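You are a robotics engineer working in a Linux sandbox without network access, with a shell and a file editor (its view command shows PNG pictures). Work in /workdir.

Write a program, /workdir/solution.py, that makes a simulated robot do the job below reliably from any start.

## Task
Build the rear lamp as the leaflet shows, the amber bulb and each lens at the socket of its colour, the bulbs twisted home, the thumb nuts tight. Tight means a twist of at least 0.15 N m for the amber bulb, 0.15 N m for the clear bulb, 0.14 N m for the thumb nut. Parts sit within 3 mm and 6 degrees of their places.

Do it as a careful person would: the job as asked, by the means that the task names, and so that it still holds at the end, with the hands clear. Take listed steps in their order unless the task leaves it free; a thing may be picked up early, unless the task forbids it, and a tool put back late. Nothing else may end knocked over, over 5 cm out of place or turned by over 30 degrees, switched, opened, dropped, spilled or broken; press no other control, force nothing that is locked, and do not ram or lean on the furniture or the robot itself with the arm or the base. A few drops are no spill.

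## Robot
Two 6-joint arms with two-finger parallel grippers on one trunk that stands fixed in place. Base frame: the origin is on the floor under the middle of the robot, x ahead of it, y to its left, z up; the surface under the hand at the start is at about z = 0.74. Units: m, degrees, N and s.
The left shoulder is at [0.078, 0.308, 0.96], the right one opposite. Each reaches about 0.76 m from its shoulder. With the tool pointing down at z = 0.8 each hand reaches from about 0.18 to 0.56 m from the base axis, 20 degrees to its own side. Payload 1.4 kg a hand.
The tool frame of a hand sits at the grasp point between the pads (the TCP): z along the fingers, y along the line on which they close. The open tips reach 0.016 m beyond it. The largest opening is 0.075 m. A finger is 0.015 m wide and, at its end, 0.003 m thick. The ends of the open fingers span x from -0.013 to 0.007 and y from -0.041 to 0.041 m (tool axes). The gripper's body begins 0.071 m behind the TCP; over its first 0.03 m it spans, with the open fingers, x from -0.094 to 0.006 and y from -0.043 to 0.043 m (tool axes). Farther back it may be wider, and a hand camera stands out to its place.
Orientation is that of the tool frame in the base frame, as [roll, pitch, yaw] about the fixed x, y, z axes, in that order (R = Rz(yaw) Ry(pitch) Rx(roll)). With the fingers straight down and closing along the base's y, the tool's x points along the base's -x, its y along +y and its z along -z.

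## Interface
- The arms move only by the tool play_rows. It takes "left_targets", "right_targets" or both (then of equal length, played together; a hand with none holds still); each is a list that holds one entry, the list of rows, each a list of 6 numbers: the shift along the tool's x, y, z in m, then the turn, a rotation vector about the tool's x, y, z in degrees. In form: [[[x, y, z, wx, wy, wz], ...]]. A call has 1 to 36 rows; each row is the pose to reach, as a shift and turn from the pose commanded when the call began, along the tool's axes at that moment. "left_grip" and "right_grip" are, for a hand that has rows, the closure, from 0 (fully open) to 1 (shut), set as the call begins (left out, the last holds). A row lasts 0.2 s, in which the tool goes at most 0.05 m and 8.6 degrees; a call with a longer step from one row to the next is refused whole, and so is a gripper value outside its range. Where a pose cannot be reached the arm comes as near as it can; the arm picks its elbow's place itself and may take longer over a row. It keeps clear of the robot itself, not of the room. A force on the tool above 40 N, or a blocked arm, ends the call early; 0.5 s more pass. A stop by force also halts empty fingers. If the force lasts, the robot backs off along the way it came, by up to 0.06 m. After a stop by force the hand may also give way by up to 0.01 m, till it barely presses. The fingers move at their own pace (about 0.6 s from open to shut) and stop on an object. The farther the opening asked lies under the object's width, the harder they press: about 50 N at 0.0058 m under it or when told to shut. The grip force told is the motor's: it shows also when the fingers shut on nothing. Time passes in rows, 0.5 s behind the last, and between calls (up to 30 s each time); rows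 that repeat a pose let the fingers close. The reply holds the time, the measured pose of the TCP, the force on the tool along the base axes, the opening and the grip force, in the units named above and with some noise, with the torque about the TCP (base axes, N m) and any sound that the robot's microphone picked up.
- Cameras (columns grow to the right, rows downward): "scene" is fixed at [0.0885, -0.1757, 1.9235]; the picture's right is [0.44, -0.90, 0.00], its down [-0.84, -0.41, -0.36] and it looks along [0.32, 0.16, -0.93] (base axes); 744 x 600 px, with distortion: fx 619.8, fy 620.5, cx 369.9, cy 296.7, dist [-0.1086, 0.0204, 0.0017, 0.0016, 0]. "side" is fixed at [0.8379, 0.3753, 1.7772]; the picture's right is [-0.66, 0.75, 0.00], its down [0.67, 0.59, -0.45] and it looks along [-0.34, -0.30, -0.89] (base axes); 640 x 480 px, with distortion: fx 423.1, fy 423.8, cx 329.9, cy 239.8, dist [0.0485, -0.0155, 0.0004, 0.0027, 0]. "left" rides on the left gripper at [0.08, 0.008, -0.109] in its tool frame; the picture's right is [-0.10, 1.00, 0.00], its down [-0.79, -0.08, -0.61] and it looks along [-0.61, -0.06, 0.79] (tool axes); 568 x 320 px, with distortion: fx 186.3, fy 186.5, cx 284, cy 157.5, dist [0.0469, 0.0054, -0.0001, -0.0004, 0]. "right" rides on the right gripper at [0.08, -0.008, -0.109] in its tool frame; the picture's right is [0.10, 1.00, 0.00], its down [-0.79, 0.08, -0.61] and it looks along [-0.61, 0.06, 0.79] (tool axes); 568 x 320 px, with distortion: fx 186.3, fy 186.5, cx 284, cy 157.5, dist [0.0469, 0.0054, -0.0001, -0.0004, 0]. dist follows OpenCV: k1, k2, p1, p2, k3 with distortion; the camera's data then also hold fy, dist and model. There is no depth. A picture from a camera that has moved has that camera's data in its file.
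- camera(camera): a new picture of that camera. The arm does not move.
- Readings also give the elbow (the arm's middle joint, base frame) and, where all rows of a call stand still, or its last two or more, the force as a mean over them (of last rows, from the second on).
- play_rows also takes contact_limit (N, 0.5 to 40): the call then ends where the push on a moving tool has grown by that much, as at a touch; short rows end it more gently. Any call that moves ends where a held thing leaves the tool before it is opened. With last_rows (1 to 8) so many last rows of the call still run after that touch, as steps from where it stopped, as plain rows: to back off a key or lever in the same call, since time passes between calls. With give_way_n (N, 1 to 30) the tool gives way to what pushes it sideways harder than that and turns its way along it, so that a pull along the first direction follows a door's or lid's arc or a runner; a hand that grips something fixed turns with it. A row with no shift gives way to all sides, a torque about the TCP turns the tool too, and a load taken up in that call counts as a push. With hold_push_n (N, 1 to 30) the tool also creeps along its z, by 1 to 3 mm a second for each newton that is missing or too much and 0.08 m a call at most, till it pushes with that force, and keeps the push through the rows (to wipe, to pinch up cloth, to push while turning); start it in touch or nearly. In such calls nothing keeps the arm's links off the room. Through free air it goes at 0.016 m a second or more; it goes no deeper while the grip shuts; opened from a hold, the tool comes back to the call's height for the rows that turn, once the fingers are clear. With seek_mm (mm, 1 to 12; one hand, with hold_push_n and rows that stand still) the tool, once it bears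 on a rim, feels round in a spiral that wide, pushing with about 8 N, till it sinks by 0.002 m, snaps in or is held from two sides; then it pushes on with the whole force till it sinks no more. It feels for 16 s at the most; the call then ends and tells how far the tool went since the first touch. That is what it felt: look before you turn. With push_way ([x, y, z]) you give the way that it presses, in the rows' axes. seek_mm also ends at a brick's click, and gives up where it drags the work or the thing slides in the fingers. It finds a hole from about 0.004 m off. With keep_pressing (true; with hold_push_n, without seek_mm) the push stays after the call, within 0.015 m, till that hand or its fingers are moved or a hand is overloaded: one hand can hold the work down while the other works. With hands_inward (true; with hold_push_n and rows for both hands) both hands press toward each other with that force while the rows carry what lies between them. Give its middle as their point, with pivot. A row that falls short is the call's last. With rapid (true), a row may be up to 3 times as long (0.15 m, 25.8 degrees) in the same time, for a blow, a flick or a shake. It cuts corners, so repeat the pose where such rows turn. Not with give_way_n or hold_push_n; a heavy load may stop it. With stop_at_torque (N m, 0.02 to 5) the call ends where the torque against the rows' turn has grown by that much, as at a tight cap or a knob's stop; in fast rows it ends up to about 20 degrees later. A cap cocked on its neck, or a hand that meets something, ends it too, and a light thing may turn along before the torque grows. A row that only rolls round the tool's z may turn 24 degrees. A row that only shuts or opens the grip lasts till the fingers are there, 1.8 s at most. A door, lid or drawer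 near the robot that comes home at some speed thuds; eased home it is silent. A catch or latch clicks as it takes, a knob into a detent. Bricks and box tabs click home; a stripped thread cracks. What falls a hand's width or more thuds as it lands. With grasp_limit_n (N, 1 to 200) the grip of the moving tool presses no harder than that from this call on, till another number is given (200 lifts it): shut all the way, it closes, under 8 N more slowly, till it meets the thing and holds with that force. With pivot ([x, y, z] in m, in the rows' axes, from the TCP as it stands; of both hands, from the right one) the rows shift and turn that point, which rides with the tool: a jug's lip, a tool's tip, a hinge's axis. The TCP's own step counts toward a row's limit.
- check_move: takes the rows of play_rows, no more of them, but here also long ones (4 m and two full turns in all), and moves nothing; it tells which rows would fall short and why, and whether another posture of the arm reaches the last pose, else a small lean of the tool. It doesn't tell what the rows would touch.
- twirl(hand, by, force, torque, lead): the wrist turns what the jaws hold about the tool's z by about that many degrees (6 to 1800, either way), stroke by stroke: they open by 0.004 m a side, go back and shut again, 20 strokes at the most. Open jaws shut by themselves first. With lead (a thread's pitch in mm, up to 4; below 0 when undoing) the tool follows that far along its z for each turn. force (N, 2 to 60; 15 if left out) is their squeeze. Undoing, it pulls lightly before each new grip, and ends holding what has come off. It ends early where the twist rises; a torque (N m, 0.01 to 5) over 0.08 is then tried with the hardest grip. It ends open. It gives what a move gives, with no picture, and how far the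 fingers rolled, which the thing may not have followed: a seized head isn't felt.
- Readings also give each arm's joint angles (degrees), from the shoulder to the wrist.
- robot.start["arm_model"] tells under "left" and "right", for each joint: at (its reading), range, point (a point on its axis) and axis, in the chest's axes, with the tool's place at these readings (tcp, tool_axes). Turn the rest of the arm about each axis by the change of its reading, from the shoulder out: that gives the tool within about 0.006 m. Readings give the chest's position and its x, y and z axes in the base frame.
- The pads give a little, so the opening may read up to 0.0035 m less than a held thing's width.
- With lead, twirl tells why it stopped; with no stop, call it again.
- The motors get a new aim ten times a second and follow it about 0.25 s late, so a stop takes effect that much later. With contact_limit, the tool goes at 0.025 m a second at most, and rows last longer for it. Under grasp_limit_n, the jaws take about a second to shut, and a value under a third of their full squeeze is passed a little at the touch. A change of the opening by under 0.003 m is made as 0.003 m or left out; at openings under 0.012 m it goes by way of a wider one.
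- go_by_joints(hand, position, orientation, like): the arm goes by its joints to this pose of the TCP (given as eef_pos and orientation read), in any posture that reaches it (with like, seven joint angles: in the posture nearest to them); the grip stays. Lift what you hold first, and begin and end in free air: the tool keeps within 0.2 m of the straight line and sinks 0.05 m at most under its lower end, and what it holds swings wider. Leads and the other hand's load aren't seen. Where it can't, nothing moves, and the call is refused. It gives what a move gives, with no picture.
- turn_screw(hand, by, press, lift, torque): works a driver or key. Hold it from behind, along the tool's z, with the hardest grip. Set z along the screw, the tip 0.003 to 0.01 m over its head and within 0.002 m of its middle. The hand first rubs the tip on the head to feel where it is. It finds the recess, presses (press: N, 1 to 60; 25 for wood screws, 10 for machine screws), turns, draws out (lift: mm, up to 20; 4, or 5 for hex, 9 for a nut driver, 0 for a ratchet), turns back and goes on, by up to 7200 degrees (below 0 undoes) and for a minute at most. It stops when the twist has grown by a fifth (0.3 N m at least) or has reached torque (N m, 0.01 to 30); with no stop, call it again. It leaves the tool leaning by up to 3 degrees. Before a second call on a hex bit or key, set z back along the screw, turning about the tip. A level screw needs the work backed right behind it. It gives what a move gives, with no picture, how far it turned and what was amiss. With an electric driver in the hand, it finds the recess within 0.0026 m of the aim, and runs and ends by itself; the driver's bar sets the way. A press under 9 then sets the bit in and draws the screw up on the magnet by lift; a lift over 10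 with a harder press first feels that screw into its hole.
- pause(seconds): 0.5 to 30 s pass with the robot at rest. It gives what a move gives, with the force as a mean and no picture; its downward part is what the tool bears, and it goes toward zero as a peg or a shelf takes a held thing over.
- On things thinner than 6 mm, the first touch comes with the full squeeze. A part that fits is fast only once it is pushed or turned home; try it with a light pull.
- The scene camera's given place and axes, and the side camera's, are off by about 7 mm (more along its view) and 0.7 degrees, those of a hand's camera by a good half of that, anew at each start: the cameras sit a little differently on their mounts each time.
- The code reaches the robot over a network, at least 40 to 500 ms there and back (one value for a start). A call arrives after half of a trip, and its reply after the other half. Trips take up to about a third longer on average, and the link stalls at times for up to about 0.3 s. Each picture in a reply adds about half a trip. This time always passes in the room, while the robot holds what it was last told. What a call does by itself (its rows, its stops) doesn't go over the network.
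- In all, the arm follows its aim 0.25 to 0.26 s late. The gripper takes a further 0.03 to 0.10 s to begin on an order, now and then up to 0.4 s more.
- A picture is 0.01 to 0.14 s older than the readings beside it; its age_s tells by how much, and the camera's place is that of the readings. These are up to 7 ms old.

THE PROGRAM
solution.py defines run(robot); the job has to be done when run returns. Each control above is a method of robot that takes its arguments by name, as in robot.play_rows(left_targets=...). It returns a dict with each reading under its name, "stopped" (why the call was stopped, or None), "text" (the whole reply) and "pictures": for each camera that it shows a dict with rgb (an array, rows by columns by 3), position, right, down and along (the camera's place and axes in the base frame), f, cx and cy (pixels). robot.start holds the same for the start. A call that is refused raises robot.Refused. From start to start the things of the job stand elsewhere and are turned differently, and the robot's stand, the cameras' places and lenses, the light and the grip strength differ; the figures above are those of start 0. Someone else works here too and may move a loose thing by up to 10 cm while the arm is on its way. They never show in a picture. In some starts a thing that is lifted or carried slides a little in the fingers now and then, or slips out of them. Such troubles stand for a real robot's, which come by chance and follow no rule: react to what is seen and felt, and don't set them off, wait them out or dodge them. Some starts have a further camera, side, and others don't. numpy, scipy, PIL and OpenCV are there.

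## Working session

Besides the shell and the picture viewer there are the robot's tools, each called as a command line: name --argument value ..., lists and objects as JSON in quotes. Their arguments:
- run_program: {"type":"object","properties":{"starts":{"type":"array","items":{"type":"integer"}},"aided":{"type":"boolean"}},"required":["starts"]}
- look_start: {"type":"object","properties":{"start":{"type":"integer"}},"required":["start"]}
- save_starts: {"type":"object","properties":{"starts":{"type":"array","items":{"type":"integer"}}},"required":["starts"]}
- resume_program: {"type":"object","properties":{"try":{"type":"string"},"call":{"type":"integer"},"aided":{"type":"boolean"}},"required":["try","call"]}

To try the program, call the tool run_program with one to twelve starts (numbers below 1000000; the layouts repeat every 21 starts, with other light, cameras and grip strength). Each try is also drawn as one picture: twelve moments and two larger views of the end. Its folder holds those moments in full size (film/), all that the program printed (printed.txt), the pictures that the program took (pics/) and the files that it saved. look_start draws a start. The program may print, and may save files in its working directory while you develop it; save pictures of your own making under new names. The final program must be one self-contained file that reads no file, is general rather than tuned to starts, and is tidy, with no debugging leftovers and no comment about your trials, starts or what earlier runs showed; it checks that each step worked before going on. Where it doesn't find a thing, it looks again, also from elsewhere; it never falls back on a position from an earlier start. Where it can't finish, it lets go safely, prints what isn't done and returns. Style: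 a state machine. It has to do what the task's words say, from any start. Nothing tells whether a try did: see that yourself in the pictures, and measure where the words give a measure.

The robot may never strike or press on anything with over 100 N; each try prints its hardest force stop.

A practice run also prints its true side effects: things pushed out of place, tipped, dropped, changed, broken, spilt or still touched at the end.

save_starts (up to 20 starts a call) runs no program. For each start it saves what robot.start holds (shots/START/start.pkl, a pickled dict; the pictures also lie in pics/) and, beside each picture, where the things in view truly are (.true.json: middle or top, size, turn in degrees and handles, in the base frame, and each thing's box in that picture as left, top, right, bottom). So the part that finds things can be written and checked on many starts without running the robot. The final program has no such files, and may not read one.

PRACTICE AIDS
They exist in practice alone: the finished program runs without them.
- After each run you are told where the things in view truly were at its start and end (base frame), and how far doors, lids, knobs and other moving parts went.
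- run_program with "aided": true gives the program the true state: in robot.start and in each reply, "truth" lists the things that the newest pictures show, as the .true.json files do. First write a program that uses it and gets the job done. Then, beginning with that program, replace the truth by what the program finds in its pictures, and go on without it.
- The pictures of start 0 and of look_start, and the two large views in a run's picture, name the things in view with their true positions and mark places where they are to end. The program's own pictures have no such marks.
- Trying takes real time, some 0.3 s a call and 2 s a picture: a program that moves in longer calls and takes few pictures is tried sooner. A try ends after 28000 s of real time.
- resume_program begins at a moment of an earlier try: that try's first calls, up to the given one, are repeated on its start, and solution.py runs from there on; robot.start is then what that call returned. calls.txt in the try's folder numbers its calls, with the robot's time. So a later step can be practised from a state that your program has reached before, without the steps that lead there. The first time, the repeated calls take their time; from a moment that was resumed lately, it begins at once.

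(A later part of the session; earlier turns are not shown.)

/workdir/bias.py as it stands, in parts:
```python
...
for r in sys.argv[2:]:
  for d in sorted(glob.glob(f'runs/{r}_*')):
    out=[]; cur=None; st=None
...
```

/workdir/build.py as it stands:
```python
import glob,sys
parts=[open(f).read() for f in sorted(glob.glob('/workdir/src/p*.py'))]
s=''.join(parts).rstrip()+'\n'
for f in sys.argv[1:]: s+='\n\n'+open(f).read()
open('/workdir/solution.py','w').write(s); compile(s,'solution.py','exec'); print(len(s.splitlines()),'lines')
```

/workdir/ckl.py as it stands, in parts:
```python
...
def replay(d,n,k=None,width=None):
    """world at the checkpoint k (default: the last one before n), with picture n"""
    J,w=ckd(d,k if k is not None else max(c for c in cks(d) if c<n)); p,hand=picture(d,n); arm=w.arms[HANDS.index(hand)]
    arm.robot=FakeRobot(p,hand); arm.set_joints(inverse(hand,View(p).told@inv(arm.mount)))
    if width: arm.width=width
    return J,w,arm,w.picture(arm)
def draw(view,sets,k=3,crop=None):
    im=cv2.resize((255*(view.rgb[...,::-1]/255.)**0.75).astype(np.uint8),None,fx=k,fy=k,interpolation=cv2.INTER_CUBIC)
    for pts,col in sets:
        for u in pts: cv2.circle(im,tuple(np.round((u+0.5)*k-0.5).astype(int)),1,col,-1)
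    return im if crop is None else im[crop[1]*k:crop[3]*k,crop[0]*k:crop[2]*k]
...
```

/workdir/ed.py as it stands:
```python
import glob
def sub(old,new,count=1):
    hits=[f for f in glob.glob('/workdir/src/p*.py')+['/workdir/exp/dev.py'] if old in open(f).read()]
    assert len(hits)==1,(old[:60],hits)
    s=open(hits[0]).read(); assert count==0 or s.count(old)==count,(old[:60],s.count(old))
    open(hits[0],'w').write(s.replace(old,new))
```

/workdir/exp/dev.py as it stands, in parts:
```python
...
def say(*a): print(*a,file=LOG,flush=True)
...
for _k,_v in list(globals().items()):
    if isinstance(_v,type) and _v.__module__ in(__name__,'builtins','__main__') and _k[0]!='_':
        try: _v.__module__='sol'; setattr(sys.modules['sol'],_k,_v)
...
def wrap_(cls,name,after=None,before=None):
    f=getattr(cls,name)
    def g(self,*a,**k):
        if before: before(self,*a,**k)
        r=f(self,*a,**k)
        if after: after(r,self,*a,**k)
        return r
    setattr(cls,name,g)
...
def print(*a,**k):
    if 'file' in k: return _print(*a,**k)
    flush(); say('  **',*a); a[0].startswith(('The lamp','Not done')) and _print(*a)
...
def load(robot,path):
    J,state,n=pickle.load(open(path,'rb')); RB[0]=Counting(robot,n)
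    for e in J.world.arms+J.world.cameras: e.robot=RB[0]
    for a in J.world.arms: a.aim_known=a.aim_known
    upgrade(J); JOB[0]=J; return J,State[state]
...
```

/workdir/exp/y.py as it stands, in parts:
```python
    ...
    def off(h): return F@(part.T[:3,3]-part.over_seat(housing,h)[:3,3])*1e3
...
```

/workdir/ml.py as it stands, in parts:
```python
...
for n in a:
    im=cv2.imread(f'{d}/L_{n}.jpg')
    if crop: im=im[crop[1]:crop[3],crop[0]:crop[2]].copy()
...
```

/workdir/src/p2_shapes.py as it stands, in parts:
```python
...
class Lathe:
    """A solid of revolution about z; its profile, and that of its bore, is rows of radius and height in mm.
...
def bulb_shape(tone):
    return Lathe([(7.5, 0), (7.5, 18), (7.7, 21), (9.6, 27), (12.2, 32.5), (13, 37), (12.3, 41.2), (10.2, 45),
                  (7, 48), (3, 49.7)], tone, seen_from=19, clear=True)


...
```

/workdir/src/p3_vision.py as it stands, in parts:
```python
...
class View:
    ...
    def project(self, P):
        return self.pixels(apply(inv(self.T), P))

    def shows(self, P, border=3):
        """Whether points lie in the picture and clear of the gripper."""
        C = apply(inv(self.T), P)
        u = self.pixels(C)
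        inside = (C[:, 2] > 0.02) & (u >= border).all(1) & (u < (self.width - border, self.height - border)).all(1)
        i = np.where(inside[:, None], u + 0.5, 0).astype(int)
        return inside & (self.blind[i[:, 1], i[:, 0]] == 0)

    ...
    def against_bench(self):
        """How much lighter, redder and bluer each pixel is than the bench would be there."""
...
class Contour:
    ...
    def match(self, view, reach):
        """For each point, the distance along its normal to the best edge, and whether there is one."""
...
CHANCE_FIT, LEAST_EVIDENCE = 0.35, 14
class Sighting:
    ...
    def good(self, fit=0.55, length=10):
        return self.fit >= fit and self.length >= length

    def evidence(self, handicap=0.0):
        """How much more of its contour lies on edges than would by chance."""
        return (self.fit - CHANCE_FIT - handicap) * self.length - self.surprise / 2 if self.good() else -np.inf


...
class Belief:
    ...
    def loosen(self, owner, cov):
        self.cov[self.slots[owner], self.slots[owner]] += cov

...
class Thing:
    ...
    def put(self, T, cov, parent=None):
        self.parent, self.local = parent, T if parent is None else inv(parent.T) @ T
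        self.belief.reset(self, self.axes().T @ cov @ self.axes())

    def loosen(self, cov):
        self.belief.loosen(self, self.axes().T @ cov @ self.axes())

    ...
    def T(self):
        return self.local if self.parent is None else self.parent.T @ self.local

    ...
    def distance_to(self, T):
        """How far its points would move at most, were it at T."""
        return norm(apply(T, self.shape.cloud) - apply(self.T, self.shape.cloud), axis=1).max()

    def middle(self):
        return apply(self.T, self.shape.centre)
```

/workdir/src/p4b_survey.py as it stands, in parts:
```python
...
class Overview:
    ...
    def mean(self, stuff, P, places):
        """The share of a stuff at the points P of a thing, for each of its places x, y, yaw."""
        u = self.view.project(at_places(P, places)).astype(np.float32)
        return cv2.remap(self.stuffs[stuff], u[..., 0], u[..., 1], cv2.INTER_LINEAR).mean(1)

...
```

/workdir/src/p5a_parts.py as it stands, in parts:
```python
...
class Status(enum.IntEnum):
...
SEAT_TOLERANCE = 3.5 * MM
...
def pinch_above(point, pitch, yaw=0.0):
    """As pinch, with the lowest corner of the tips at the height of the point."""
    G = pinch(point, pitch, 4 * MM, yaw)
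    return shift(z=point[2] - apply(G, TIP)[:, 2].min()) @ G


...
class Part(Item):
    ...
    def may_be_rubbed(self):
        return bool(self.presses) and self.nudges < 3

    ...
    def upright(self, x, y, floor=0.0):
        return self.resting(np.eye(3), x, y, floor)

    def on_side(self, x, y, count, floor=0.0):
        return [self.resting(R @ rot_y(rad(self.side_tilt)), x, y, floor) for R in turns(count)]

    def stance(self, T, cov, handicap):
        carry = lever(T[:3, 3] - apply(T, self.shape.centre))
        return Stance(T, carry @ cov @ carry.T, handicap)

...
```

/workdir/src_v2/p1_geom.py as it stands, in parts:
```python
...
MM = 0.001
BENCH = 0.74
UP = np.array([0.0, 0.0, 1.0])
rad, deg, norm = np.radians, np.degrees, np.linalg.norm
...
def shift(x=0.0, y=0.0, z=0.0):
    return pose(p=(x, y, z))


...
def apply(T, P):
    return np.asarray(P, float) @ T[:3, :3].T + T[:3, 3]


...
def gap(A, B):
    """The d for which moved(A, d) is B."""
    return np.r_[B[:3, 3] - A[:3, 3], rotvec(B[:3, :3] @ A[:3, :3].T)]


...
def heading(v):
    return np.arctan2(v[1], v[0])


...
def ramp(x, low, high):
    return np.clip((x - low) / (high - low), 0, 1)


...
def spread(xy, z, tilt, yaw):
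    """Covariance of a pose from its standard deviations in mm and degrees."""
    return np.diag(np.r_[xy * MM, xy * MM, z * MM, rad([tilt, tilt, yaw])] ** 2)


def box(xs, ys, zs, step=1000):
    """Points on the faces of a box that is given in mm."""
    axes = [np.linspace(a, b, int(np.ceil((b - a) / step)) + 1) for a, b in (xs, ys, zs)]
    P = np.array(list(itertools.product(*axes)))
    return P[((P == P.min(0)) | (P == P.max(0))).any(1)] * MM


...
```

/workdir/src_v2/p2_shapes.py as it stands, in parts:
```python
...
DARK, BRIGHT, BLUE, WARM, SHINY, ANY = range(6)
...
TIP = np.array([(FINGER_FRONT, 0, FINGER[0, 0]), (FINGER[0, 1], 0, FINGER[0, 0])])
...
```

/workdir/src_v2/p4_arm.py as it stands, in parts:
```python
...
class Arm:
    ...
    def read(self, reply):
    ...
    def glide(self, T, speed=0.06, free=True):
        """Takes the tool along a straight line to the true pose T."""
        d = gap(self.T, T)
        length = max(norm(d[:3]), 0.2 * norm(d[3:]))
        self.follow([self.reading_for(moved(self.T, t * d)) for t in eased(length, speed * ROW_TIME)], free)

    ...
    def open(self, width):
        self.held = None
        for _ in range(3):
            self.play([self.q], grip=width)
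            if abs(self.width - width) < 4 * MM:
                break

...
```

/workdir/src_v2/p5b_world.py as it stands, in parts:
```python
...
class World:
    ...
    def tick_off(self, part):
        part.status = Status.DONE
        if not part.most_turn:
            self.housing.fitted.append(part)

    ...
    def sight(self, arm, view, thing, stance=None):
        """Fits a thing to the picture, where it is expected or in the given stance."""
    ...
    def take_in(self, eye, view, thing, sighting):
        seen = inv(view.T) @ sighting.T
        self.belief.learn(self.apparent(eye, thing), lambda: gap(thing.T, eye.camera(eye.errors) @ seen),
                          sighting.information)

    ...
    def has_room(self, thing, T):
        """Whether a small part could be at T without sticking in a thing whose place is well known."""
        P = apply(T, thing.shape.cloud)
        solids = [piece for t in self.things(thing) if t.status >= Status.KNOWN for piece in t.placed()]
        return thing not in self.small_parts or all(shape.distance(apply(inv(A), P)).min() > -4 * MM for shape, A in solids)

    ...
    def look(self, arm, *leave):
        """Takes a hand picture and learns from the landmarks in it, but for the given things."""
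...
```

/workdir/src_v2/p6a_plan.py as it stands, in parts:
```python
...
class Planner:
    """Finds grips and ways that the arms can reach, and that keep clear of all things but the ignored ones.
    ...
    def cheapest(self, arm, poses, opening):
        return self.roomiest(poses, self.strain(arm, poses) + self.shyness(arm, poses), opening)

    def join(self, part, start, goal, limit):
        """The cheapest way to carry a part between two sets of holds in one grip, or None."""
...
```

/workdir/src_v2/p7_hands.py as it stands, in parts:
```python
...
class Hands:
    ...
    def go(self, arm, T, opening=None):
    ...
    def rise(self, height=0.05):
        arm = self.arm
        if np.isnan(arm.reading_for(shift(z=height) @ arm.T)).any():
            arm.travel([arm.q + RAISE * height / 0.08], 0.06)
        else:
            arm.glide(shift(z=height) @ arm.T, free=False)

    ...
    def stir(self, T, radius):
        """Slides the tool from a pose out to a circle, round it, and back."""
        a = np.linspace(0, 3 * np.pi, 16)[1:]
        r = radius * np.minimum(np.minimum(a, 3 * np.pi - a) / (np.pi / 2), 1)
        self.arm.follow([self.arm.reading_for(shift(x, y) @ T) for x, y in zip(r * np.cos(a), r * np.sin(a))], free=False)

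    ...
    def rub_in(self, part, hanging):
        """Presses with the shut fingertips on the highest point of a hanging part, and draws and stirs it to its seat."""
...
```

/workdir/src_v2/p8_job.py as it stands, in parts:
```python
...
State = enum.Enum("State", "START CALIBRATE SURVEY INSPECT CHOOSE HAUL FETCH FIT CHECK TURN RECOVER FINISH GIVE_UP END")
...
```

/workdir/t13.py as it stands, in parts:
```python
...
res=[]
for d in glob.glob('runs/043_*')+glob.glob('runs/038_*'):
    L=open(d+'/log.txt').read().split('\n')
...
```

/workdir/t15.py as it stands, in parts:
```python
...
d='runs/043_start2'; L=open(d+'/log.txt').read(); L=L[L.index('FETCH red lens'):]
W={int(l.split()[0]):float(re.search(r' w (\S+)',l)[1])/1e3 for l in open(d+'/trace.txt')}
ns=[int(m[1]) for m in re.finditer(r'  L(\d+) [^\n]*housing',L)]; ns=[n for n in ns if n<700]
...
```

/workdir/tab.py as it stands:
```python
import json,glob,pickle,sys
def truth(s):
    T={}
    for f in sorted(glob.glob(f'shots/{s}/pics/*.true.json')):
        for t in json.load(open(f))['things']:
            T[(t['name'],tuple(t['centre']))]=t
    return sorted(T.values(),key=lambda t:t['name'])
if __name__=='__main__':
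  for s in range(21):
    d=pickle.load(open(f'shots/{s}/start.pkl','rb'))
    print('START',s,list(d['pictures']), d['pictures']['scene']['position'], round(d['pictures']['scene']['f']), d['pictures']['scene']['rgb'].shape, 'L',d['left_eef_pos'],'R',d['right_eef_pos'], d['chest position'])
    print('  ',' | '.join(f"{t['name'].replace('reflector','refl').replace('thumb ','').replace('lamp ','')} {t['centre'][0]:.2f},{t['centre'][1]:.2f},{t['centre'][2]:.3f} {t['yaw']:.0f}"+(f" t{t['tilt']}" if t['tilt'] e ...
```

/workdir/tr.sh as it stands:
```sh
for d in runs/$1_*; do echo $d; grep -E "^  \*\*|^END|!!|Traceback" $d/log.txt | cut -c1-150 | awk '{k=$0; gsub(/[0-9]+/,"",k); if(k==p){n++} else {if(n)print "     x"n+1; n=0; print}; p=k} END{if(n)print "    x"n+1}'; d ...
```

```bash
cd /workdir && cat > ed1.py <<'E'
from ed import sub
sub('''return E[out > 0] if self.covered else E''','''return E[out > 0.15] if self.covered else E''')
sub('''    def evidence(self, handicap=0.0):
        """How much more of its contour lies on edges than would by chance."""
        return (self.fit - CHANCE_FIT - handicap) * self.length - self.surprise / 2 if self.good() else -np.inf''',
'''    def evidence(self, least_fit, handicap=0.0):
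        """How much more of its contour lies on edges than would by chance."""
        return (self.fit - CHANCE_FIT - handicap) * self.length - self.surprise / 2 if self.good(least_fit) else -np.inf''')
sub('''    def good(self, fit=0.55, length=10):''','''    def good(self, fit, length=10):''')
sub('''        merit = best.evidence()
''','''        merit = best.evidence(thing.least_fit)
''')
sub('''            if sighting.evidence(stance.handicap) > max(merit, LEAST_EVIDENCE) and self.has_room(thing, sighting.T):
                best, chosen, merit = sighting, stance, sighting.evidence(stance.handicap)''','''            evidence = sighting.evidence(thing.least_fit, stance.handicap)
            if evidence > max(merit, LEAST_EVIDENCE) and self.has_room(thing, sighting.T):
                best, chosen, merit = sighting, stance, evidence''')
sub('''                if sighting.good(0.7, 20):''','''                if sighting.good(thing.least_fit + 0.15, 20):''')
sub('''    stuff, section, raised = "other", 0.0, 0.0
''','''    stuff, section, raised, least_fit = "other", 0.0, 0.0, 0.55
''')
sub('''    def features(self):
        plates = [part''','''    @property
    def least_fit(self):
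        """Plates and lenses have play in their seats, so the outline of the whole fits less well."""
        return 0.45 if any(isinstance(part, Plate) for part in self.fitted) else 0.55

    def features(self):
        plates = [part''')
sub('''    def rub_in(self, part, hanging):
        """Presses with the shut fingertips on the highest point of a hanging part, and draws and stirs it to its seat."""
        point = max(part.presses, key=lambda p: apply(hanging, p)[2])
        start = apply(hanging, point)
        poses = np.array([pinch_above(start, pitch, yaw) for pitch in (0, 15, 30) for yaw in rad(np.arange(0, 360, 15))])
        planner = Planner(self.world, part, lenient=True)
        (cost, i), arm = min(((planner.cheapest(arm, shift(z=2 * MM) @ poses, 0), arm) for arm in self.world.arms),
                             key=lambda way: way[0])
        if cost < np.inf:
            self.go(arm, shift(z=0.03) @ poses[i], 0)
            self.world.look(arm)
            arm.glide(shift(z=-5 * MM) @ poses[i], 0.03, free=False)
            for radius in (2.5 * MM, 5 * MM):
                self.stir(shift(*(apply(part.T, point) - start)[:2], -6 * MM) @ poses[i], radius)
            self.rise()
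''','''    def rub_in(self, part, hanging):
        """Presses a part that may hang as given into its seat. Tells whether it was down at all its points."""
        points = sorted(part.presses, key=lambda point: -apply(hanging, point)[2])
        return all([self.press(part, point, apply(hanging, point) - apply(part.T, point)) for point in points[:1]]
                   + [self.press(part, point, np.zeros(3)) for point in points[1:]])

    def press(self, part, point, off):
        """Feels a point with the shut fingertips; while it is too high, draws it by how far it is off, and stirs."""
        poses = np.array([pinch_above(apply(part.T, point), pitch, yaw)
                          for pitch in (0, 15, 30) for yaw in rad(np.arange(0, 360, 15))])
        planner = Planner(self.world, part, lenient=True)
        ways = [(*planner.cheapest(arm, shift(z=2 * MM) @ poses, 0), arm) for arm in self.world.arms]
        cost, i, arm = min(ways, key=lambda way: way[0] + (way[2] is not self.arm))
        if cost == np.inf:
            return True
        self.go(arm, shift(*off + UP * 0.035) @ poses[i], 0)
        self.world.look(arm)
        arm.glide(shift(*off[:2], -3 * MM) @ poses[i], 0.03, free=False)
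        for radius in (2.5 * MM, 5 * MM):
            height = gap(poses[i], arm.T)[2]
            if height > 3.5 * MM:
                self.stir(shift(z=height - 8 * MM) @ poses[i], radius)
        height = gap(poses[i], arm.T)[2]
        self.rise()
        return height < 3.5 * MM
''')
sub('''        """Looks whether a part that was let go sits in its seat; one that hangs is rubbed in."""''','''        """Looks whether a part that was let go sits in its seat; a plate, or a part that hangs, is rubbed in."""''')
sub('''            if seated.good(max(0.55, astray.fit - 0.15)) and part.distance_to(seated.T) < SEAT_TOLERANCE:
                w.take_in(hands.arm, view, part, seated)
                w.tick_off(part)
                return State.CHOOSE
            if part.may_be_rubbed() and astray.good(0.7) and SEAT_TOLERANCE < part.distance_to(astray.T) < 0.035:
                part.nudges += 1
                hands.rub_in(part, astray.T)
                w.housing.loosen(spread(2, 0.02, 0.02, 1))
                return State.CHECK
''','''            sits = seated.good(max(0.55, astray.fit - 0.2 if part.pressed else astray.fit - 0.15))
            sits = sits and part.distance_to(seated.T) < SEAT_TOLERANCE
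            hangs = astray.good(max(0.65, seated.fit)) and SEAT_TOLERANCE < part.distance_to(astray.T) < 0.035
            if sits and (part.pressed or not isinstance(part, Plate)):
                w.take_in(hands.arm, view, part, seated)
                w.tick_off(part)
                return State.CHOOSE
            if part.may_be_rubbed() and (sits or hangs):
                part.nudges += 1
                part.pressed = hands.rub_in(part, astray.T if hangs else part.T)
                w.housing.loosen(spread(2, 0.02, 0.02, 1))
                return State.CHECK
''')
sub('''    seat_x, most_turn, turned, nudges = 0.0, 0, 0.0, 0
''','''    seat_x, most_turn, turned, nudges, pressed = 0.0, 0, 0.0, 0, False
''')
sub('''        part.status, part.nudges, arm.held, arm.held_width = Status.KNOWN, 0, part, arm.width
''','''        part.status, part.nudges, part.pressed = Status.KNOWN, 0, False
        arm.held, arm.held_width = part, arm.width
''')
sub('''wrap_(Hands,'rub_in',None,lambda *a:say('  rub in'))''','''wrap_(Hands,'press',lambda r,H,p,pt,off:say('  pressed',off*1e3,r,'h %.1f'%((apply(H._low,TIP)[:,2].min()-apply(p.T,pt)[2])*1e3)))
wrap_(Hands,'rise',None,lambda H,*a:setattr(H,'_low',H.arm.T))''')
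E
python3 ed1.py; python3 build.py exp/dev.py
```

```text
2586 lines
```

run_program --starts '[2,3,4,6]' --aided true

```text
start 2: the program ran to its end; ended at 964 s after 510 calls; force stops 0; side effects: none; picture: runs/049_start2/film.png
truly, at the start (base frame, m): lamp housing middle [0.592, -0.046, 0.764], turned -25.0 degrees; reflector bowl middle [0.425, 0.377, 0.756], turned -1.0 degrees; amber lens middle [0.536, -0.542, 0.759], turned -12.0 degrees; reflector bowl middle [0.509, 0.118, 0.756], turned -58.0 degrees; red lens middle [0.582, -0.202, 0.759], turned -90.0 degrees; reflector bowl middle [0.71, 0.105, 0.756], turned 1.0 degrees; clear lens middle [0.583, -0.346, 0.759], turned -95.0 degrees; blue seal middle [0.73, 0.322, 0.758], turned -63.0 degrees; chrome bezel middle [0.696, -0.328, 0.76], turned -97.0 degrees; amber bulb middle [0.498, 0.272, 0.769], turned -85.0 degrees; clear bulb middle [0.436, 0.246, 0.751], turned -111.0 degrees; clear bulb middle [0.467, 0.465, 0.751], turned 114.0 degrees; thumb nut middle [0.463, -0.23, 0.747], turned -34.0 degrees; thumb nut middle [0.414, -0.321, 0.747], turned -170.0 degrees; bulb block middle [0.498, 0.272, 0.748], turned -85.0 degrees; reflector block middle [0.578, 0.306, 0.747], turned -90.0 degrees
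truly, at the end (base frame, m): lamp housing middle [0.466, -0.044, 0.764], turned -84.0 degrees; reflector bowl middle [0.451, 0.029, 0.764], turned -76.0 degrees; amber lens middle [0.536, -0.542, 0.759], turned -12.0 degrees; reflector bowl middle [0.459, -0.045, 0.764], turned -83.0 degrees; red lens middle [0.582, -0.202, 0.759], turned -90.0 degrees; reflector bowl middle [0.467, -0.118, 0.764], turned -71.0 degrees; clear lens middle [0.583, -0.346, 0.759], turned -95.0 degrees; blue seal middle [0.73, 0.322, 0.758], turned -63.0 degrees; chrome bezel middle [0.696, -0.328, 0.76], turned -97.0 degrees; amber bulb middle [0.451, 0.029, 0.777], turned 100.0 degrees; clear bulb middle [0.459, -0.045, 0.777], turned 106.0 degrees; clear bulb middle [0.67, 0.123, 0.751], turned -34.0 degrees; thumb nut middle [0.463, -0.23, 0.747], turned -34.0 degrees; thumb nut middle [0.414, -0.321, 0.747], turned -170.0 degrees
Not done: clear bulb, seal, red lens, amber lens, clear lens, bezel, thumb nut, thumb nut
setbacks 25

start 3: the program ran to its end; ended at 2502 s after 1269 calls; force stops 0; side effects: none; picture: runs/049_start3/film.png
truly, at the start (base frame, m): lamp housing middle [0.402, -0.055, 0.764], turned 13.0 degrees; reflector bowl middle [0.329, 0.404, 0.756], turned -174.0 degrees; amber lens middle [0.387, -0.555, 0.759], turned -40.0 degrees; reflector bowl middle [0.463, 0.108, 0.756], turned 65.0 degrees; red lens middle [0.454, -0.258, 0.759], turned -87.0 degrees; reflector bowl middle [0.444, 0.3, 0.764], turned -142.0 degrees; clear lens middle [0.438, -0.425, 0.759], turned -81.0 degrees; blue seal middle [0.573, 0.302, 0.758], turned -93.0 degrees; chrome bezel middle [0.555, -0.369, 0.76], turned -93.0 degrees; amber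 bulb middle [0.271, 0.223, 0.751], turned 36.0 degrees; clear bulb middle [0.331, 0.055, 0.751], turned -77.0 degrees; clear bulb middle [0.333, 0.284, 0.769], turned -90.0 degrees; thumb nut middle [0.435, -0.164, 0.747], turned -153.0 degrees; thumb nut middle [0.325, -0.22, 0.747], turned 174.0 degrees; bulb block middle [0.333, 0.226, 0.748], turned -90.0 degrees; reflector block middle [0.444, 0.3, 0.747], turned -85.0 degrees
truly, at the end (base frame, m): lamp housing middle [0.387, 0.003, 0.764], turned 32.0 degrees; reflector bowl middle [0.453, 0.037, 0.764], turned 106.0 degrees; amber lens middle [0.387, -0.555, 0.759], turned -40.0 degrees; reflector bowl middle [0.391, -0.003, 0.764], turned 66.0 degrees; red lens middle [0.454, -0.258, 0.759], turned -87.0 degrees; reflector bowl middle [0.328, -0.043, 0.764], turned 130.0 degrees; clear lens middle [0.438, -0.425, 0.759], turned -81.0 degrees; blue seal middle [0.573, 0.302, 0.758], turned -93.0 degrees; chrome bezel middle [0.555, -0.369, 0.76], turned -93.0 degrees; amber bulb middle [0.328, -0.043, 0.777], turned -162.0 degrees; clear bulb middle [0.453, 0.036, 0.777], turned 66.0 degrees; clear bulb middle [0.333, 0.284, 0.769], turned -90.0 degrees; thumb nut middle [0.435, -0.164, 0.747], turned -153.0 degrees; thumb nut middle [0.325, -0.22, 0.747], turned 174.0 degrees
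Not done: clear bulb, seal, red lens, amber lens, clear lens, bezel, thumb nut, thumb nut
setbacks 27

start 4: the program ran to its end; ended at 685 s after 357 calls; force stops 0; side effects: none; picture: runs/049_start4/film.png
truly, at the start (base frame, m): lamp housing middle [0.577, -0.109, 0.764], turned -81.0 degrees; reflector bowl middle [0.483, 0.349, 0.756], turned 95.0 degrees; amber lens middle [0.542, -0.589, 0.759], turned 104.0 degrees; reflector bowl middle [0.569, 0.345, 0.756], turned -165.0 degrees; red lens middle [0.49, -0.341, 0.759], turned -173.0 degrees; reflector bowl middle [0.439, -0.111, 0.756], turned -40.0 degrees; clear lens middle [0.562, -0.475, 0.759], turned -85.0 degrees; blue seal middle [0.674, 0.225, 0.758], turned -88.0 degrees; chrome bezel middle [0.711, -0.487, 0.76], turned -107.0 degrees; amber bulb middle [0.424, 0.104, 0.751], turned -74.0 degrees; clear bulb middle [0.426, 0.007, 0.751], turned 123.0 degrees; clear bulb middle [0.443, 0.185, 0.751], turned 15.0 degrees; thumb nut middle [0.424, -0.297, 0.747], turned -116.0 degrees; thumb nut middle [0.43, -0.447, 0.747], turned -42.0 degrees; bulb block middle [0.483, 0.176, 0.748], turned -90.0 degrees
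truly, at the end (base frame, m): lamp housing middle [0.472, -0.104, 0.764], turned -77.0 degrees; reflector bowl middle [0.449, -0.034, 0.764], turned 47.0 degrees; amber lens middle [0.542, -0.589, 0.759], turned 104.0 degrees; reflector bowl middle [0.482, -0.178, 0.764], turned 108.0 degrees; red lens middle [0.49, -0.341, 0.759], turned -173.0 degrees; reflector bowl middle [0.465, -0.105, 0.764], turned -42.0 degrees; clear lens middle [0.562, -0.475, 0.759], turned -85.0 degrees; blue seal middle [0.674, 0.225, 0.758], turned -88.0 degrees; chrome bezel middle [0.711, -0.487, 0.76], turned -107.0 degrees; amber bulb middle [0.448, -0.034, 0.777], turned 109.0 degrees; clear bulb middle [0.465, -0.106, 0.777], turned 3.0 degrees; clear bulb middle [0.443, 0.185, 0.751], turned 15.0 degrees; thumb nut middle [0.424, -0.297, 0.747], turned -116.0 degrees; thumb nut middle [0.43, -0.447, 0.747], turned -42.0 degrees
Not done: clear bulb, seal, red lens, amber lens, clear lens, bezel, thumb nut, thumb nut
setbacks 25

start 6: the program ran to its end; ended at 2492 s after 1263 calls; force stops 0; side effects: none; picture: runs/049_start6/film.png
truly, at the start (base frame, m): lamp housing middle [0.631, -0.013, 0.764], turned -75.0 degrees; reflector bowl middle [0.551, 0.389, 0.764], turned -147.0 degrees; amber lens middle [0.416, -0.455, 0.759], turned -106.0 degrees; reflector bowl middle [0.452, 0.473, 0.756], turned -121.0 degrees; red lens middle [0.472, -0.202, 0.759], turned -94.0 degrees; reflector bowl middle [0.498, -0.079, 0.756], turned -81.0 degrees; clear lens middle [0.526, -0.382, 0.759], turned -85.0 degrees; blue seal middle [0.692, 0.356, 0.758], turned -78.0 degrees; chrome bezel middle [0.644, -0.377, 0.76], turned -88.0 degrees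; amber bulb middle [0.483, 0.248, 0.751], turned -14.0 degrees; clear bulb middle [0.379, 0.124, 0.751], turned -98.0 degrees; clear bulb middle [0.433, 0.334, 0.769], turned -90.0 degrees; thumb nut middle [0.4, -0.268, 0.747], turned 23.0 degrees; thumb nut middle [0.437, -0.334, 0.747], turned -150.0 degrees; bulb block middle [0.433, 0.276, 0.748], turned -90.0 degrees; reflector block middle [0.546, 0.34, 0.747], turned -92.0 degrees
truly, at the end (base frame, m): lamp housing middle [0.457, 0.012, 0.764], turned -108.0 degrees; reflector bowl middle [0.451, 0.015, 0.764], turned 154.0 degrees; amber lens middle [0.416, -0.455, 0.759], turned -106.0 degrees; reflector bowl middle [0.474, 0.086, 0.764], turned 169.0 degrees; red lens middle [0.472, -0.202, 0.759], turned -94.0 degrees; reflector bowl middle [0.429, -0.056, 0.764], turned -78.0 degrees; clear lens middle [0.526, -0.382, 0.759], turned -85.0 degrees; blue seal middle [0.692, 0.356, 0.758], turned -78.0 degrees; chrome bezel middle [0.644, -0.377, 0.76], turned -88.0 degrees; amber bulb middle [0.473, 0.085, 0.777], turned -23.0 degrees; clear bulb middle [0.451, 0.015, 0.777], turned 68.0 degrees; clear bulb middle [0.432, 0.335, 0.769], turned -91.0 degrees; thumb nut middle [0.4, -0.268, 0.747], turned 23.0 degrees; thumb nut middle [0.437, -0.334, 0.747], turned -150.0 degrees
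Not done: clear bulb, seal, red lens, amber lens, clear lens, bezel, thumb nut, thumb nut
setbacks 25
```

```bash
cd /workdir; sh tr.sh 049 | cut -c1-130 | head -70; grep -A12 -m1 "no way\|not where" runs/049_start4/log.txt | cut -c1-200;  grep -B6 -A12 -m1 "fetch: " runs/049_start3/log.txt | cut -c1-200
```

```text
runs/049_start2
  ** fetch: the reflector is not where it was
  ** fit: the reflector does not go in
     x2
  ** fetch: the clear bulb is not where it was
     x2
  ** fetch: the fingers did not get down to the clear bulb
  ** fetch: the clear bulb is not where it was
  ** fit: the clear bulb does not go in
     x2
  ** fetch: there is no way to bring the clear bulb to its seat
     x4
  ** Not done: clear bulb, seal, red lens, amber lens, clear lens, bezel, thumb nut, thumb nut
END END calls 510 t 963.9 real 498 cpu 110 setbacks 25
runs/049_start3
  ** Not done: clear bulb, seal, red lens, amber lens, clear lens, bezel, thumb nut, thumb nut
END END calls 1269 t 2502.3 real 1315 cpu 496 setbacks 27
runs/049_start4
  ** fetch: the reflector is not where it was
  ** fetch: there is no way to bring the clear bulb to its seat
     x6
  ** Not done: clear bulb, seal, red lens, amber lens, clear lens, bezel, thumb nut, thumb nut
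END END calls 357 t 684.5 real 334 cpu 80 setbacks 25
runs/049_start6
  ** fetch: the clear bulb is not where it was
     x2
  ** fit: the clear bulb does not go in
  ** fit: there is no way to bring the clear bulb to its seat
  ** Not done: clear bulb, seal, red lens, amber lens, clear lens, bezel, thumb nut, thumb nut
END END calls 1263 t 2491.6 real 1298 cpu 478 setbacks 25
  ** fetch: the reflector is not where it was
RECOVER reflector @185 t360
INSPECT reflector @187 t364
  L189 seal 0.99/244e[1,0,0] | refl 0.83~0.84/180e[2,0,0]
FETCH reflector @189 t367
  pick reflector [571.5 344.9 756. ] left cost 4.0 lean 45 pitch 45 -> [ 483.4 -176.3  751.4]
  L192 seal 1.00/412e[1,0,0] | refl 0.61~0.66/198e[2,0,0]
  L194 seal 0.99/391e[1,0,0] | refl 0.53>0.71/195e[1,-1,0]
  settled [0.8 1.1 1.5] 0
  shut 52.6 54.0 z40
  L199 refl 0.78/123e[1,0,1]
FIT reflector @199 t385
  L201 red lens 0.96/77e[-1,0,0] | nut 0.85/44e[0,2,0] | housing 0.85/183e[0,1,0] | refl 0.75/123e[0,1,-1]t1/0
```

```bash
cd /workdir && grep -n "clear bulb" runs/049_start3/log.txt | grep -v "^[0-9]*:  survey\|SURVEY" | sed -n '1,8p;20,26p' | cut -c1-190; echo; grep -n "clear bulb" runs/049_start6/log.txt | grep -v "^[0-9]*:  survey\|SURVEY" | sed -n '1,60p' | sed -E 's/L([0-9]+) .*\| (clear bulb)/L\1 \2/' | cut -c1-130
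```

```text
24:INSPECT clear bulb @39 t75
25:  L43 housing 0.92/164e[-1,0,0] | clear bulb 0.75~0.74/61e[-1,0,0]t82/82
30:INSPECT clear bulb @47 t98
31:  L49 housing 0.88/169e[-2,1,0] | refl 0.71/131e[1,1,0] | clear bulb? 0.40>0.55/30e[-7,-2,0] | refl? 0.49>0.56/81e[-1,2,0] | amber bulb 0.85>0.94/66e[0,0,-1]t82/88
32:  L51 refl 0.82/58e[1,1,0] | refl? 0.63/242e[0,3,0] | clear bulb? 0.38>0.62/29e[-7,-2,0]
33:  L53 refl 0.70/121e[1,1,0] | clear bulb? 0.28>0.60/16e[-7,-2,0]
45:INSPECT clear bulb @70 t151
46:  L74 amber lens 0.85/128e[-1,0,0] | clear bulb? 0.15>0.36/54e[-69,-672,0]t82/82
85:  L139 housing 0.89/258e[-1,1,0] | nut 1.00/36e[0,2,0] | clear bulb? 0.00>0.10/62e[-62,-387,0]t82/82
86:  L141 clear lens? 0.66/125e[0,2,4]t0/8 | nut 1.00/29e[0,2,0] | clear bulb? 0.00>0.10/60e[-62,-387,0]t82/82
87:  L143 bezel 0.94/112e[-1,1,0] | red lens 0.87/123e[0,2,0] | nut 0.98/58e[-1,2,0] | clear bulb? 0.00>0.12/61e[-63,-387,0]t82/82
219:FETCH clear bulb @373 t759
220:  pick clear bulb [330.3  55.9 751.1] right cost 8.2 lean 22 pitch 60 -> [455.1  35.8 756.2]
221:  L376 housing 0.78/424e[-1,2,0] | clear bulb 0.77~0.77/57e[-1,1,0]t82/82
222:  L378 housing 0.77/464e[-1,2,0] | clear bulb 0.74~0.76/66e[-1,1,0]t82/82

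28:INSPECT clear bulb @44 t82
29:  L48 clear bulb 0.62~0.62/57e[1,-7,0]t82/82
32:INSPECT clear bulb @50 t98
33:  L52 clear bulb? 0.48>0.62/26e[-2,-5,0]
34:  L54 clear bulb? 0.34>0.73/25e[-2,-5,0]
35:  L56 clear bulb? 0.34>0.54/26e[-2,-5,0]
45:INSPECT clear bulb @66 t135
46:  L70 clear bulb? 0.32>0.40/41e[395,-712,0]t82/82
47:  L72 clear bulb? 0.25>0.39/38e[395,-712,0]t82/82
48:  L74 clear bulb? 0.42>0.47/37e[395,-712,0]t82/82
56:INSPECT clear bulb @87 t179
57:  L91 clear bulb? 0.24>0.37/50e[225,-704,0]t82/82
58:  L93 clear bulb? 0.23>0.30/50e[225,-704,0]t82/82
59:  L95 clear bulb? 0.30>0.40/45e[225,-704,0]t82/82
67:INSPECT clear bulb @108 t223
68:  L112 clear bulb? 0.41>0.46/49e[171,-706,0]t82/82
69:  L114 clear bulb? 0.15>0.37/54e[171,-706,0]t82/82
70:  L116 clear bulb? 0.41~0.40/47e[171,-706,0]t82/82
78:INSPECT clear bulb @129 t267
79:  L133 clear bulb? 0.38>0.42/48e[115,-706,0]t82/82
80:  L135 clear bulb? 0.18>0.32/46e[114,-706,0]t82/82
81:  L137 clear bulb? 0.33>0.41/46e[114,-706,0]t82/82
176:  pick clear bulb [380.9 123.3 751. ] left cost 3.0 lean 42 pitch 40 -> [444.7 -60.5 756.3]
177:  L305 clear bulb? 0.54>0.57/70e[2,-1,0]t82/82
178:  ** fetch: the clear bulb is not where it was
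179:RECOVER clear bulb @305 t612
182:INSPECT clear bulb @310 t621
183:  L312 clear bulb 0.71>0.73/58e[2,0,-1]t82/82
185:  pick clear bulb [381.3 124.3 750.1] left cost 5.2 lean 37 pitch 45 -> [443.6 -59.  756.3]
186:  L318 clear bulb? 0.38>0.47/71e[2,0,-1]t82/82
187:  ** fetch: the clear bulb is not where it was
188:RECOVER clear bulb @318 t632
191:INSPECT clear bulb @323 t641
192:  L325 clear bulb 0.65>0.69/59e[2,1,-1]t82/77
194:  pick clear bulb [381.4 124.8 749.7] right cost 5.5 lean 28 pitch 50 -> [443.5 -59.7 756.4]
195:  L330 clear bulb 0.57~0.62/67e[2,0,-1]t82/77
196:  L332 clear bulb 0.57>0.68/78e[3,1,-1]t82/81
199:  L337 clear bulb 0.58~0.61/52e[3,1,4]t82/93
200:FIT clear bulb @337 t673
201:  L340 clear bulb? 0.54>0.83/47e[0,2,-2]t11/1
203:  L342 clear bulb 0.58~0.63/46e[-1,2,-3]t11/4
206:  L348 clear bulb 0.59~0.74/46e[0,2,-2]t15/0
210:  L359 clear bulb 0.57~0.73/47e[-1,2,-3]t15/1
214:  ** fit: the clear bulb does not go in
215:RECOVER clear bulb @364 t736
216:  L366 clear bulb 0.64/47e[-1,2,-3]t16/2
217:FIT clear bulb @366 t738
218:  ** fit: there is no way to bring the clear bulb to its seat
219:RECOVER clear bulb @366 t738
220:  L368 clear bulb 0.60/46e[0,2,-3]t15/2
221:  L371 clear bulb? 0.52>0.65/46e[1,-4,0]t68/82
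222:  release clear bulb off [-3.4  0.   0.5] tilt 0.1 F [-4.2 -0.2  3.9]
223:  L375 clear bulb? 0.53>0.55/61e[-1,-6,0]t81/82
226:INSPECT clear bulb @379 t775
227:  L384 clear bulb 0.70>0.72/57e[1,-2,-1]t81/83
246:FETCH clear bulb @424 t861
247:  pick clear bulb [ 606.1 -120.3  750.4] right cost 8.0 lean 12 pitch 90 -> [ 511.4 -276.6  747.7]
248:  L430 clear bulb 0.65>0.69/59e[1,-2,-2]t81/82
249:  L432 clear bulb 0.67~0.73/57e[2,-3,-3]t81/81
252:  L437 clear bulb 0.62/44e[3,-1,-1]t81/79
```

```bash
cd /workdir && cat > t21.py <<'E'
from ckl import *
# crops round a thing: RUN:CALL:x,y (mm, believed frame)
ims=[]
for a in sys.argv[1:]:
    r,n,xy=a.split(':'); d=glob.glob(f'runs/{r}')[0]; n=int(n); x,y=[float(v)*MM for v in xy.split(',')]
    J,w,arm,view=replay(d,n); u=view.project(np.array([[x,y,BENCH+.02]]))[0].astype(int); u=np.clip(u,35,(533,285))
    c=(u[0]-35,u[1]-35,u[0]+35,u[1]+35)
    im=draw(view,[],5,c); L=cv2.resize(cv2.imread(f'{d}/L_{n}.jpg')[c[1]*2:c[3]*2,c[0]*2:c[2]*2],(350,350))
    g=cv2.resize(np.dstack([ramp(view.against_bench[2],-.02,.1)*255]*3).astype(np.uint8)[c[1]:c[3],c[0]:c[2]],(350,350),interpolation=cv2.INTER_NEAREST)
    cv2.putText(L,f'{r} {n}',(5,20),0,.6,(0,255,255),2); ims.append(np.vstack([L,im,g]))
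cv2.imwrite('v/m.jpg',np.hstack(ims))
E
python3 t21.py 049_start3:49:333,284 049_start3:51:333,284 049_start6:54:433,334 049_start6:305:380,124 049_start6:318:380,124
```

```text
(no output)
```

View /workdir/v/m.jpg

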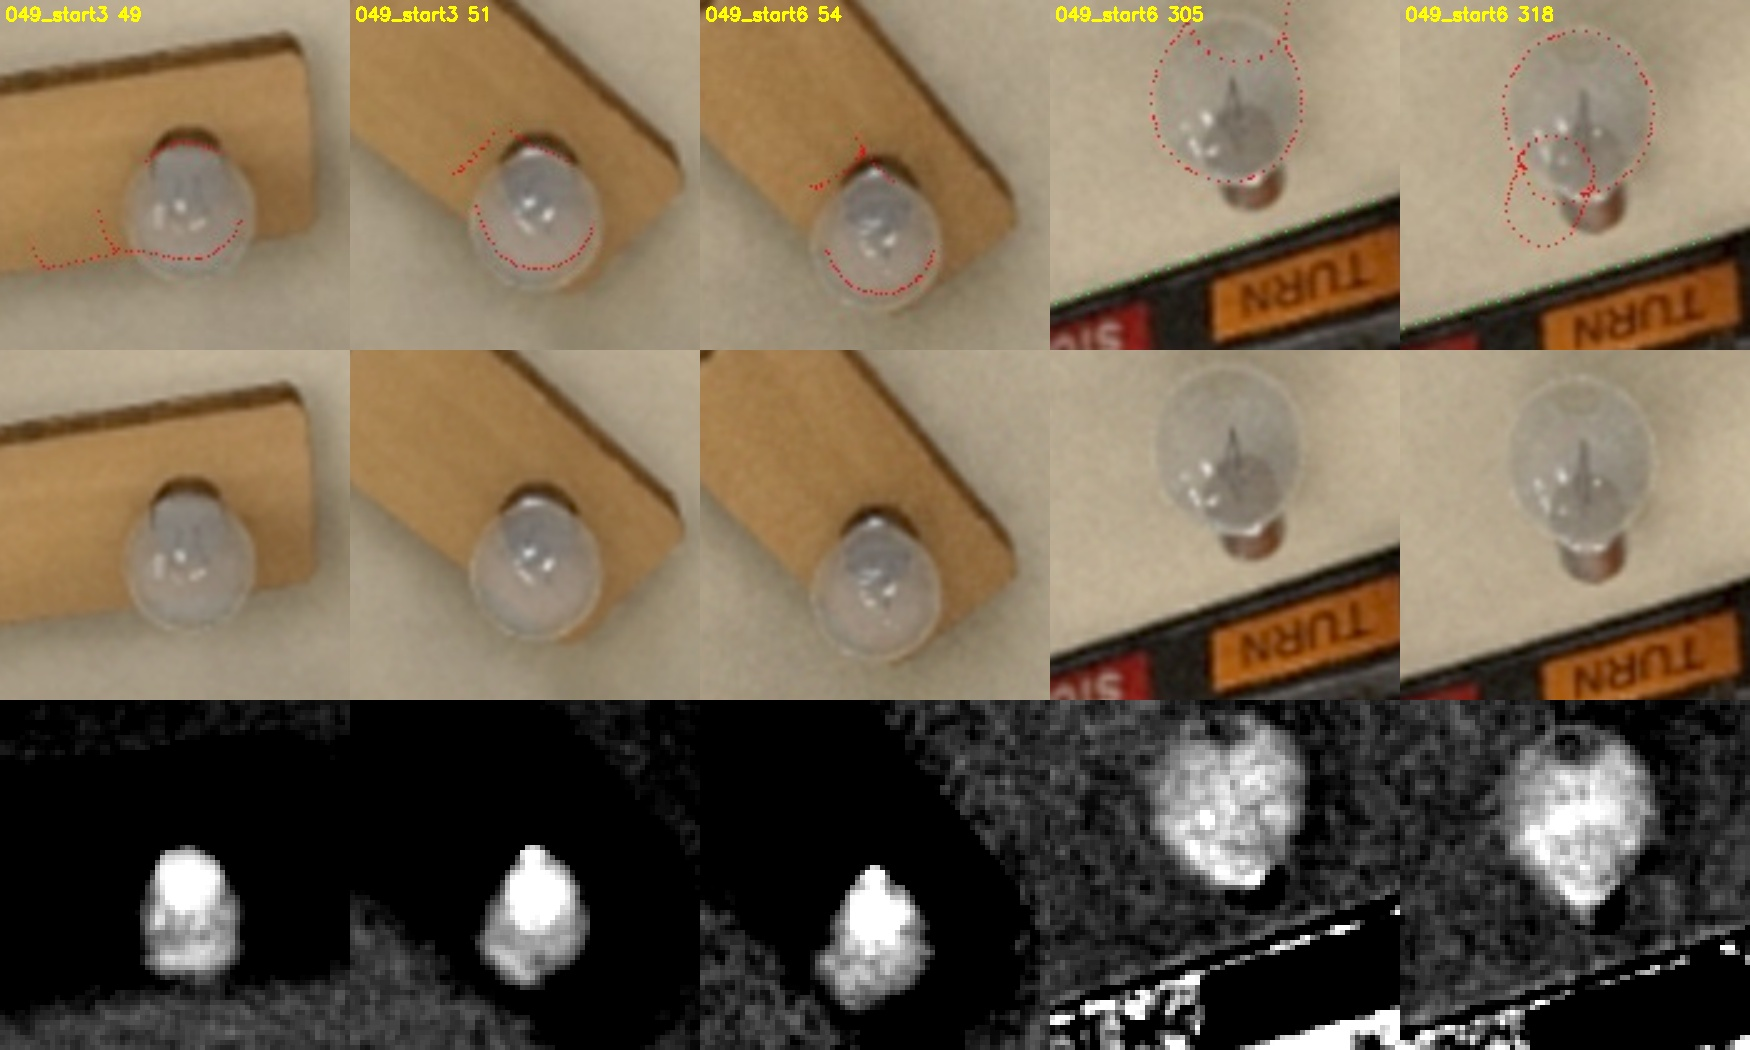

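```bash
cd /workdir && cat > b1.py <<'E'
# collects pictures of resting clear bulbs: (run, checkpoint, call, width, true centre in believed frame, standing)
from ckl import *
import tab
cases=[]
for d in sorted(glob.glob('runs/043_*')+glob.glob('runs/049_*')):
    s=int(d.split('start')[1]); T=tab.truth(s); bulbs=[t for t in T if t['name']=='clear bulb']
    L=open(d+'/log.txt').read().split('\n'); W={}
    for l in open(d+'/trace.txt'):
        W[int(l.split()[0])]=float(l.split(' w ')[1].split()[0])*MM
    state=None; gone=set(); count=collections.Counter(); pend=None
    for l in L:
        m=re.match(r'([A-Z_]+) .*@(\d+)',l)
        if m: state,k=m.group(1),int(m.group(2)); held=False; continue
        if l.startswith('  pick clear bulb'):
            p=np.array(l.split('[')[1].split(']')[0].split(),float)*MM; pend=int(np.argmin([norm(p-b['centre']) for b in bulbs]))
        if l.startswith('  settled') and pend is not None: gone.add(pend); pend=None
        if l.startswith('  settled') or l.startswith('  pull'): held=True
        if not l.startswith('  L') or state not in('INSPECT','FETCH','HAUL') or held: continue
        n=int(l.split()[0][1:]); wd=W[max(c for c in W if c<n)]
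        if all(i in gone or count[i]>=9 for i in range(2)): continue
        try: J,w,arm,view=replay(d,n,k,wd)
        except Exception as e: continue
        if not J.calibrated: continue
        for i,b in enumerate(bulbs):
            c=np.array(b['centre']); P=c+box((-15,15),(-15,15),(-10,10))
            if i not in gone and count[i]<9 and view.shows(P).mean()>.85 and norm(c-view.T[:3,3])<.24:
                cases.append((d,k,n,wd,s,i,c,b['tilt']<30)); count[i]+=1
pickle.dump(cases,open('b1.pkl','wb')); print(len(cases),collections.Counter((c[4],c[5],c[7]) for c in cases))
E
time python3 b1.py
```

```text
95 Counter({(2, 0, False): 18, (3, 1, True): 17, (2, 1, False): 12, (3, 0, False): 9, (6, 1, True): 9, (4, 1, False): 8, (1, 1, False): 7, (4, 0, False): 7, (6, 0, False): 7, (1, 0, False): 1})
real	0m9.850s
user	0m9.590s
sys	0m0.492s
```

```bash
cd /workdir && cat > b2.py <<'E'
from ckl import *
import copy
def prep(c):
    d,k,n,wd,s,i,cen,up=c
    J,w,arm,view=replay(d,n,k,wd)
    b=min((t for t in w.bulbs if t.colour=='clear' and t.status<3),key=lambda t:norm(t.middle()-cen)+(t.status==0)*.1)
    w.look(arm,b); return w,arm,view,b
def tones(b,globe,cap):
    b.shape=bulb_shape(globe); b.details=[Lathe([(7.5, 0), (7.5, 17.5)], cap, rings=[(7, 18, BRIGHT, False)])]
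if __name__=='__main__':
    R=collections.defaultdict(list); res=[]
    for c in pickle.load(open('b1.pkl','rb')):
        w,arm,view,b=prep(c); tones(b,ANY,ANY); cen,up=c[6],c[7]; b.put(b.upright(*cen[:2]),spread(1,1,1,1)*1e-3)
        best=None
        for dx,dy in ((0,0),(0,6),(-5,3),(0,-6)):
            x,y=cen[0]+dx*MM,cen[1]+dy*MM
            for T in ([b.upright(x,y,4*MM)] if up else b.on_side(x,y,18)):
                s=w.sight(arm,view,b,b.stance(T,spread(2,.7,1.5,5),0))
                if best is None or s.evidence(.3)>best.evidence(.3): best=s
        res.append(best.T); R[c[4],c[5]].append((best.fit,round(deg(heading(best.T[:3,2]))),*((apply(best.T,b.shape.centre)-cen)[:2]*1e3).round().astype(int)))
    pickle.dump(res,open('b2.pkl','wb'))
    for k,v in R.items(): print(k,' '.join('%.2f:%d(%d,%d)'%r for r in v))
E
time python3 b2.py
```

```text
(1, 0) 0.81:12(0,6)
(1, 1) 0.89:138(0,8) 0.67:138(2,9) 0.64:126(2,9) 0.62:146(4,14) 0.71:138(0,9) 0.70:137(2,9) 0.77:138(3,7)
(2, 0) 0.73:136(-4,0) 0.76:133(-5,-1) 0.80:131(-2,1) 0.71:131(-3,2) 0.72:131(-2,3) 0.77:131(-3,2) 0.71:131(-3,2) 0.70:132(-1,0) 0.78:131(-3,1) 0.78:137(-3,0) 0.79:132(-4,-2) 0.71:130(-5,0) 0.77:131(-2,-3) 0.81:133(-5,1) 0.81:133(-5,1) 0.64:129(-4,1) 0.69:132(-6,1) 0.72:131(-2,-1)
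(2, 1) 0.68:-2(-1,3) 0.75:16(-1,-1) 0.70:-2(-3,2) 0.72:-2(-2,1) 0.74:-6(-2,3) 0.77:-1(-3,2) 0.75:-2(-3,2) 0.75:-1(-5,1) 0.76:-3(-4,4) 0.65:1(-2,0) 0.72:-3(-5,3) 0.75:-4(-5,2)
(3, 0) 0.72:163(1,2) 0.82:169(0,3) 0.78:166(1,3) 0.78:163(0,0) 0.83:168(0,1) 0.85:169(0,1) 0.81:166(0,2) 0.78:178(0,4) 0.81:164(0,2)
(3, 1) 0.83:-141(2,3) 0.89:96(0,1) 0.88:82(1,0) 0.86:132(1,1) 0.86:83(-1,1) 0.84:123(0,0) 0.82:66(-1,2) 0.77:87(-1,1) 0.82:-179(2,1) 0.72:48(2,2) 0.84:-19(2,2) 0.85:97(1,0) 0.88:95(1,1) 0.85:117(1,0) 0.87:96(0,0) 0.84:89(0,1) 0.84:-100(0,2)
(4, 0) 0.83:-2(-2,4) 0.67:12(0,3) 0.75:5(-2,4) 0.82:7(-1,2) 0.78:9(-1,5) 0.70:-3(-2,4) 0.75:5(-1,3)
(4, 1) 0.69:-121(2,1) 0.71:-128(6,1) 0.82:-106(1,3) 0.80:-105(2,2) 0.73:-96(-2,2) 0.62:-118(1,1) 0.83:-103(3,0) 0.78:-107(1,1)
(6, 0) 0.71:179(1,2) 0.63:119(3,-6) 0.77:144(2,0) 0.68:140(3,2) 0.68:140(2,0) 0.75:142(3,1) 0.82:145(2,2)
(6, 1) 0.78:21(4,1) 0.79:56(3,3) 0.84:4(2,-2) 0.80:-171(5,-2) 0.84:-118(5,2) 0.81:-130(5,2) 0.93:-13(3,0) 0.81:83(1,1) 0.81:66(1,1)
real	3m44.579s
user	3m46.453s
sys	0m0.696s
```

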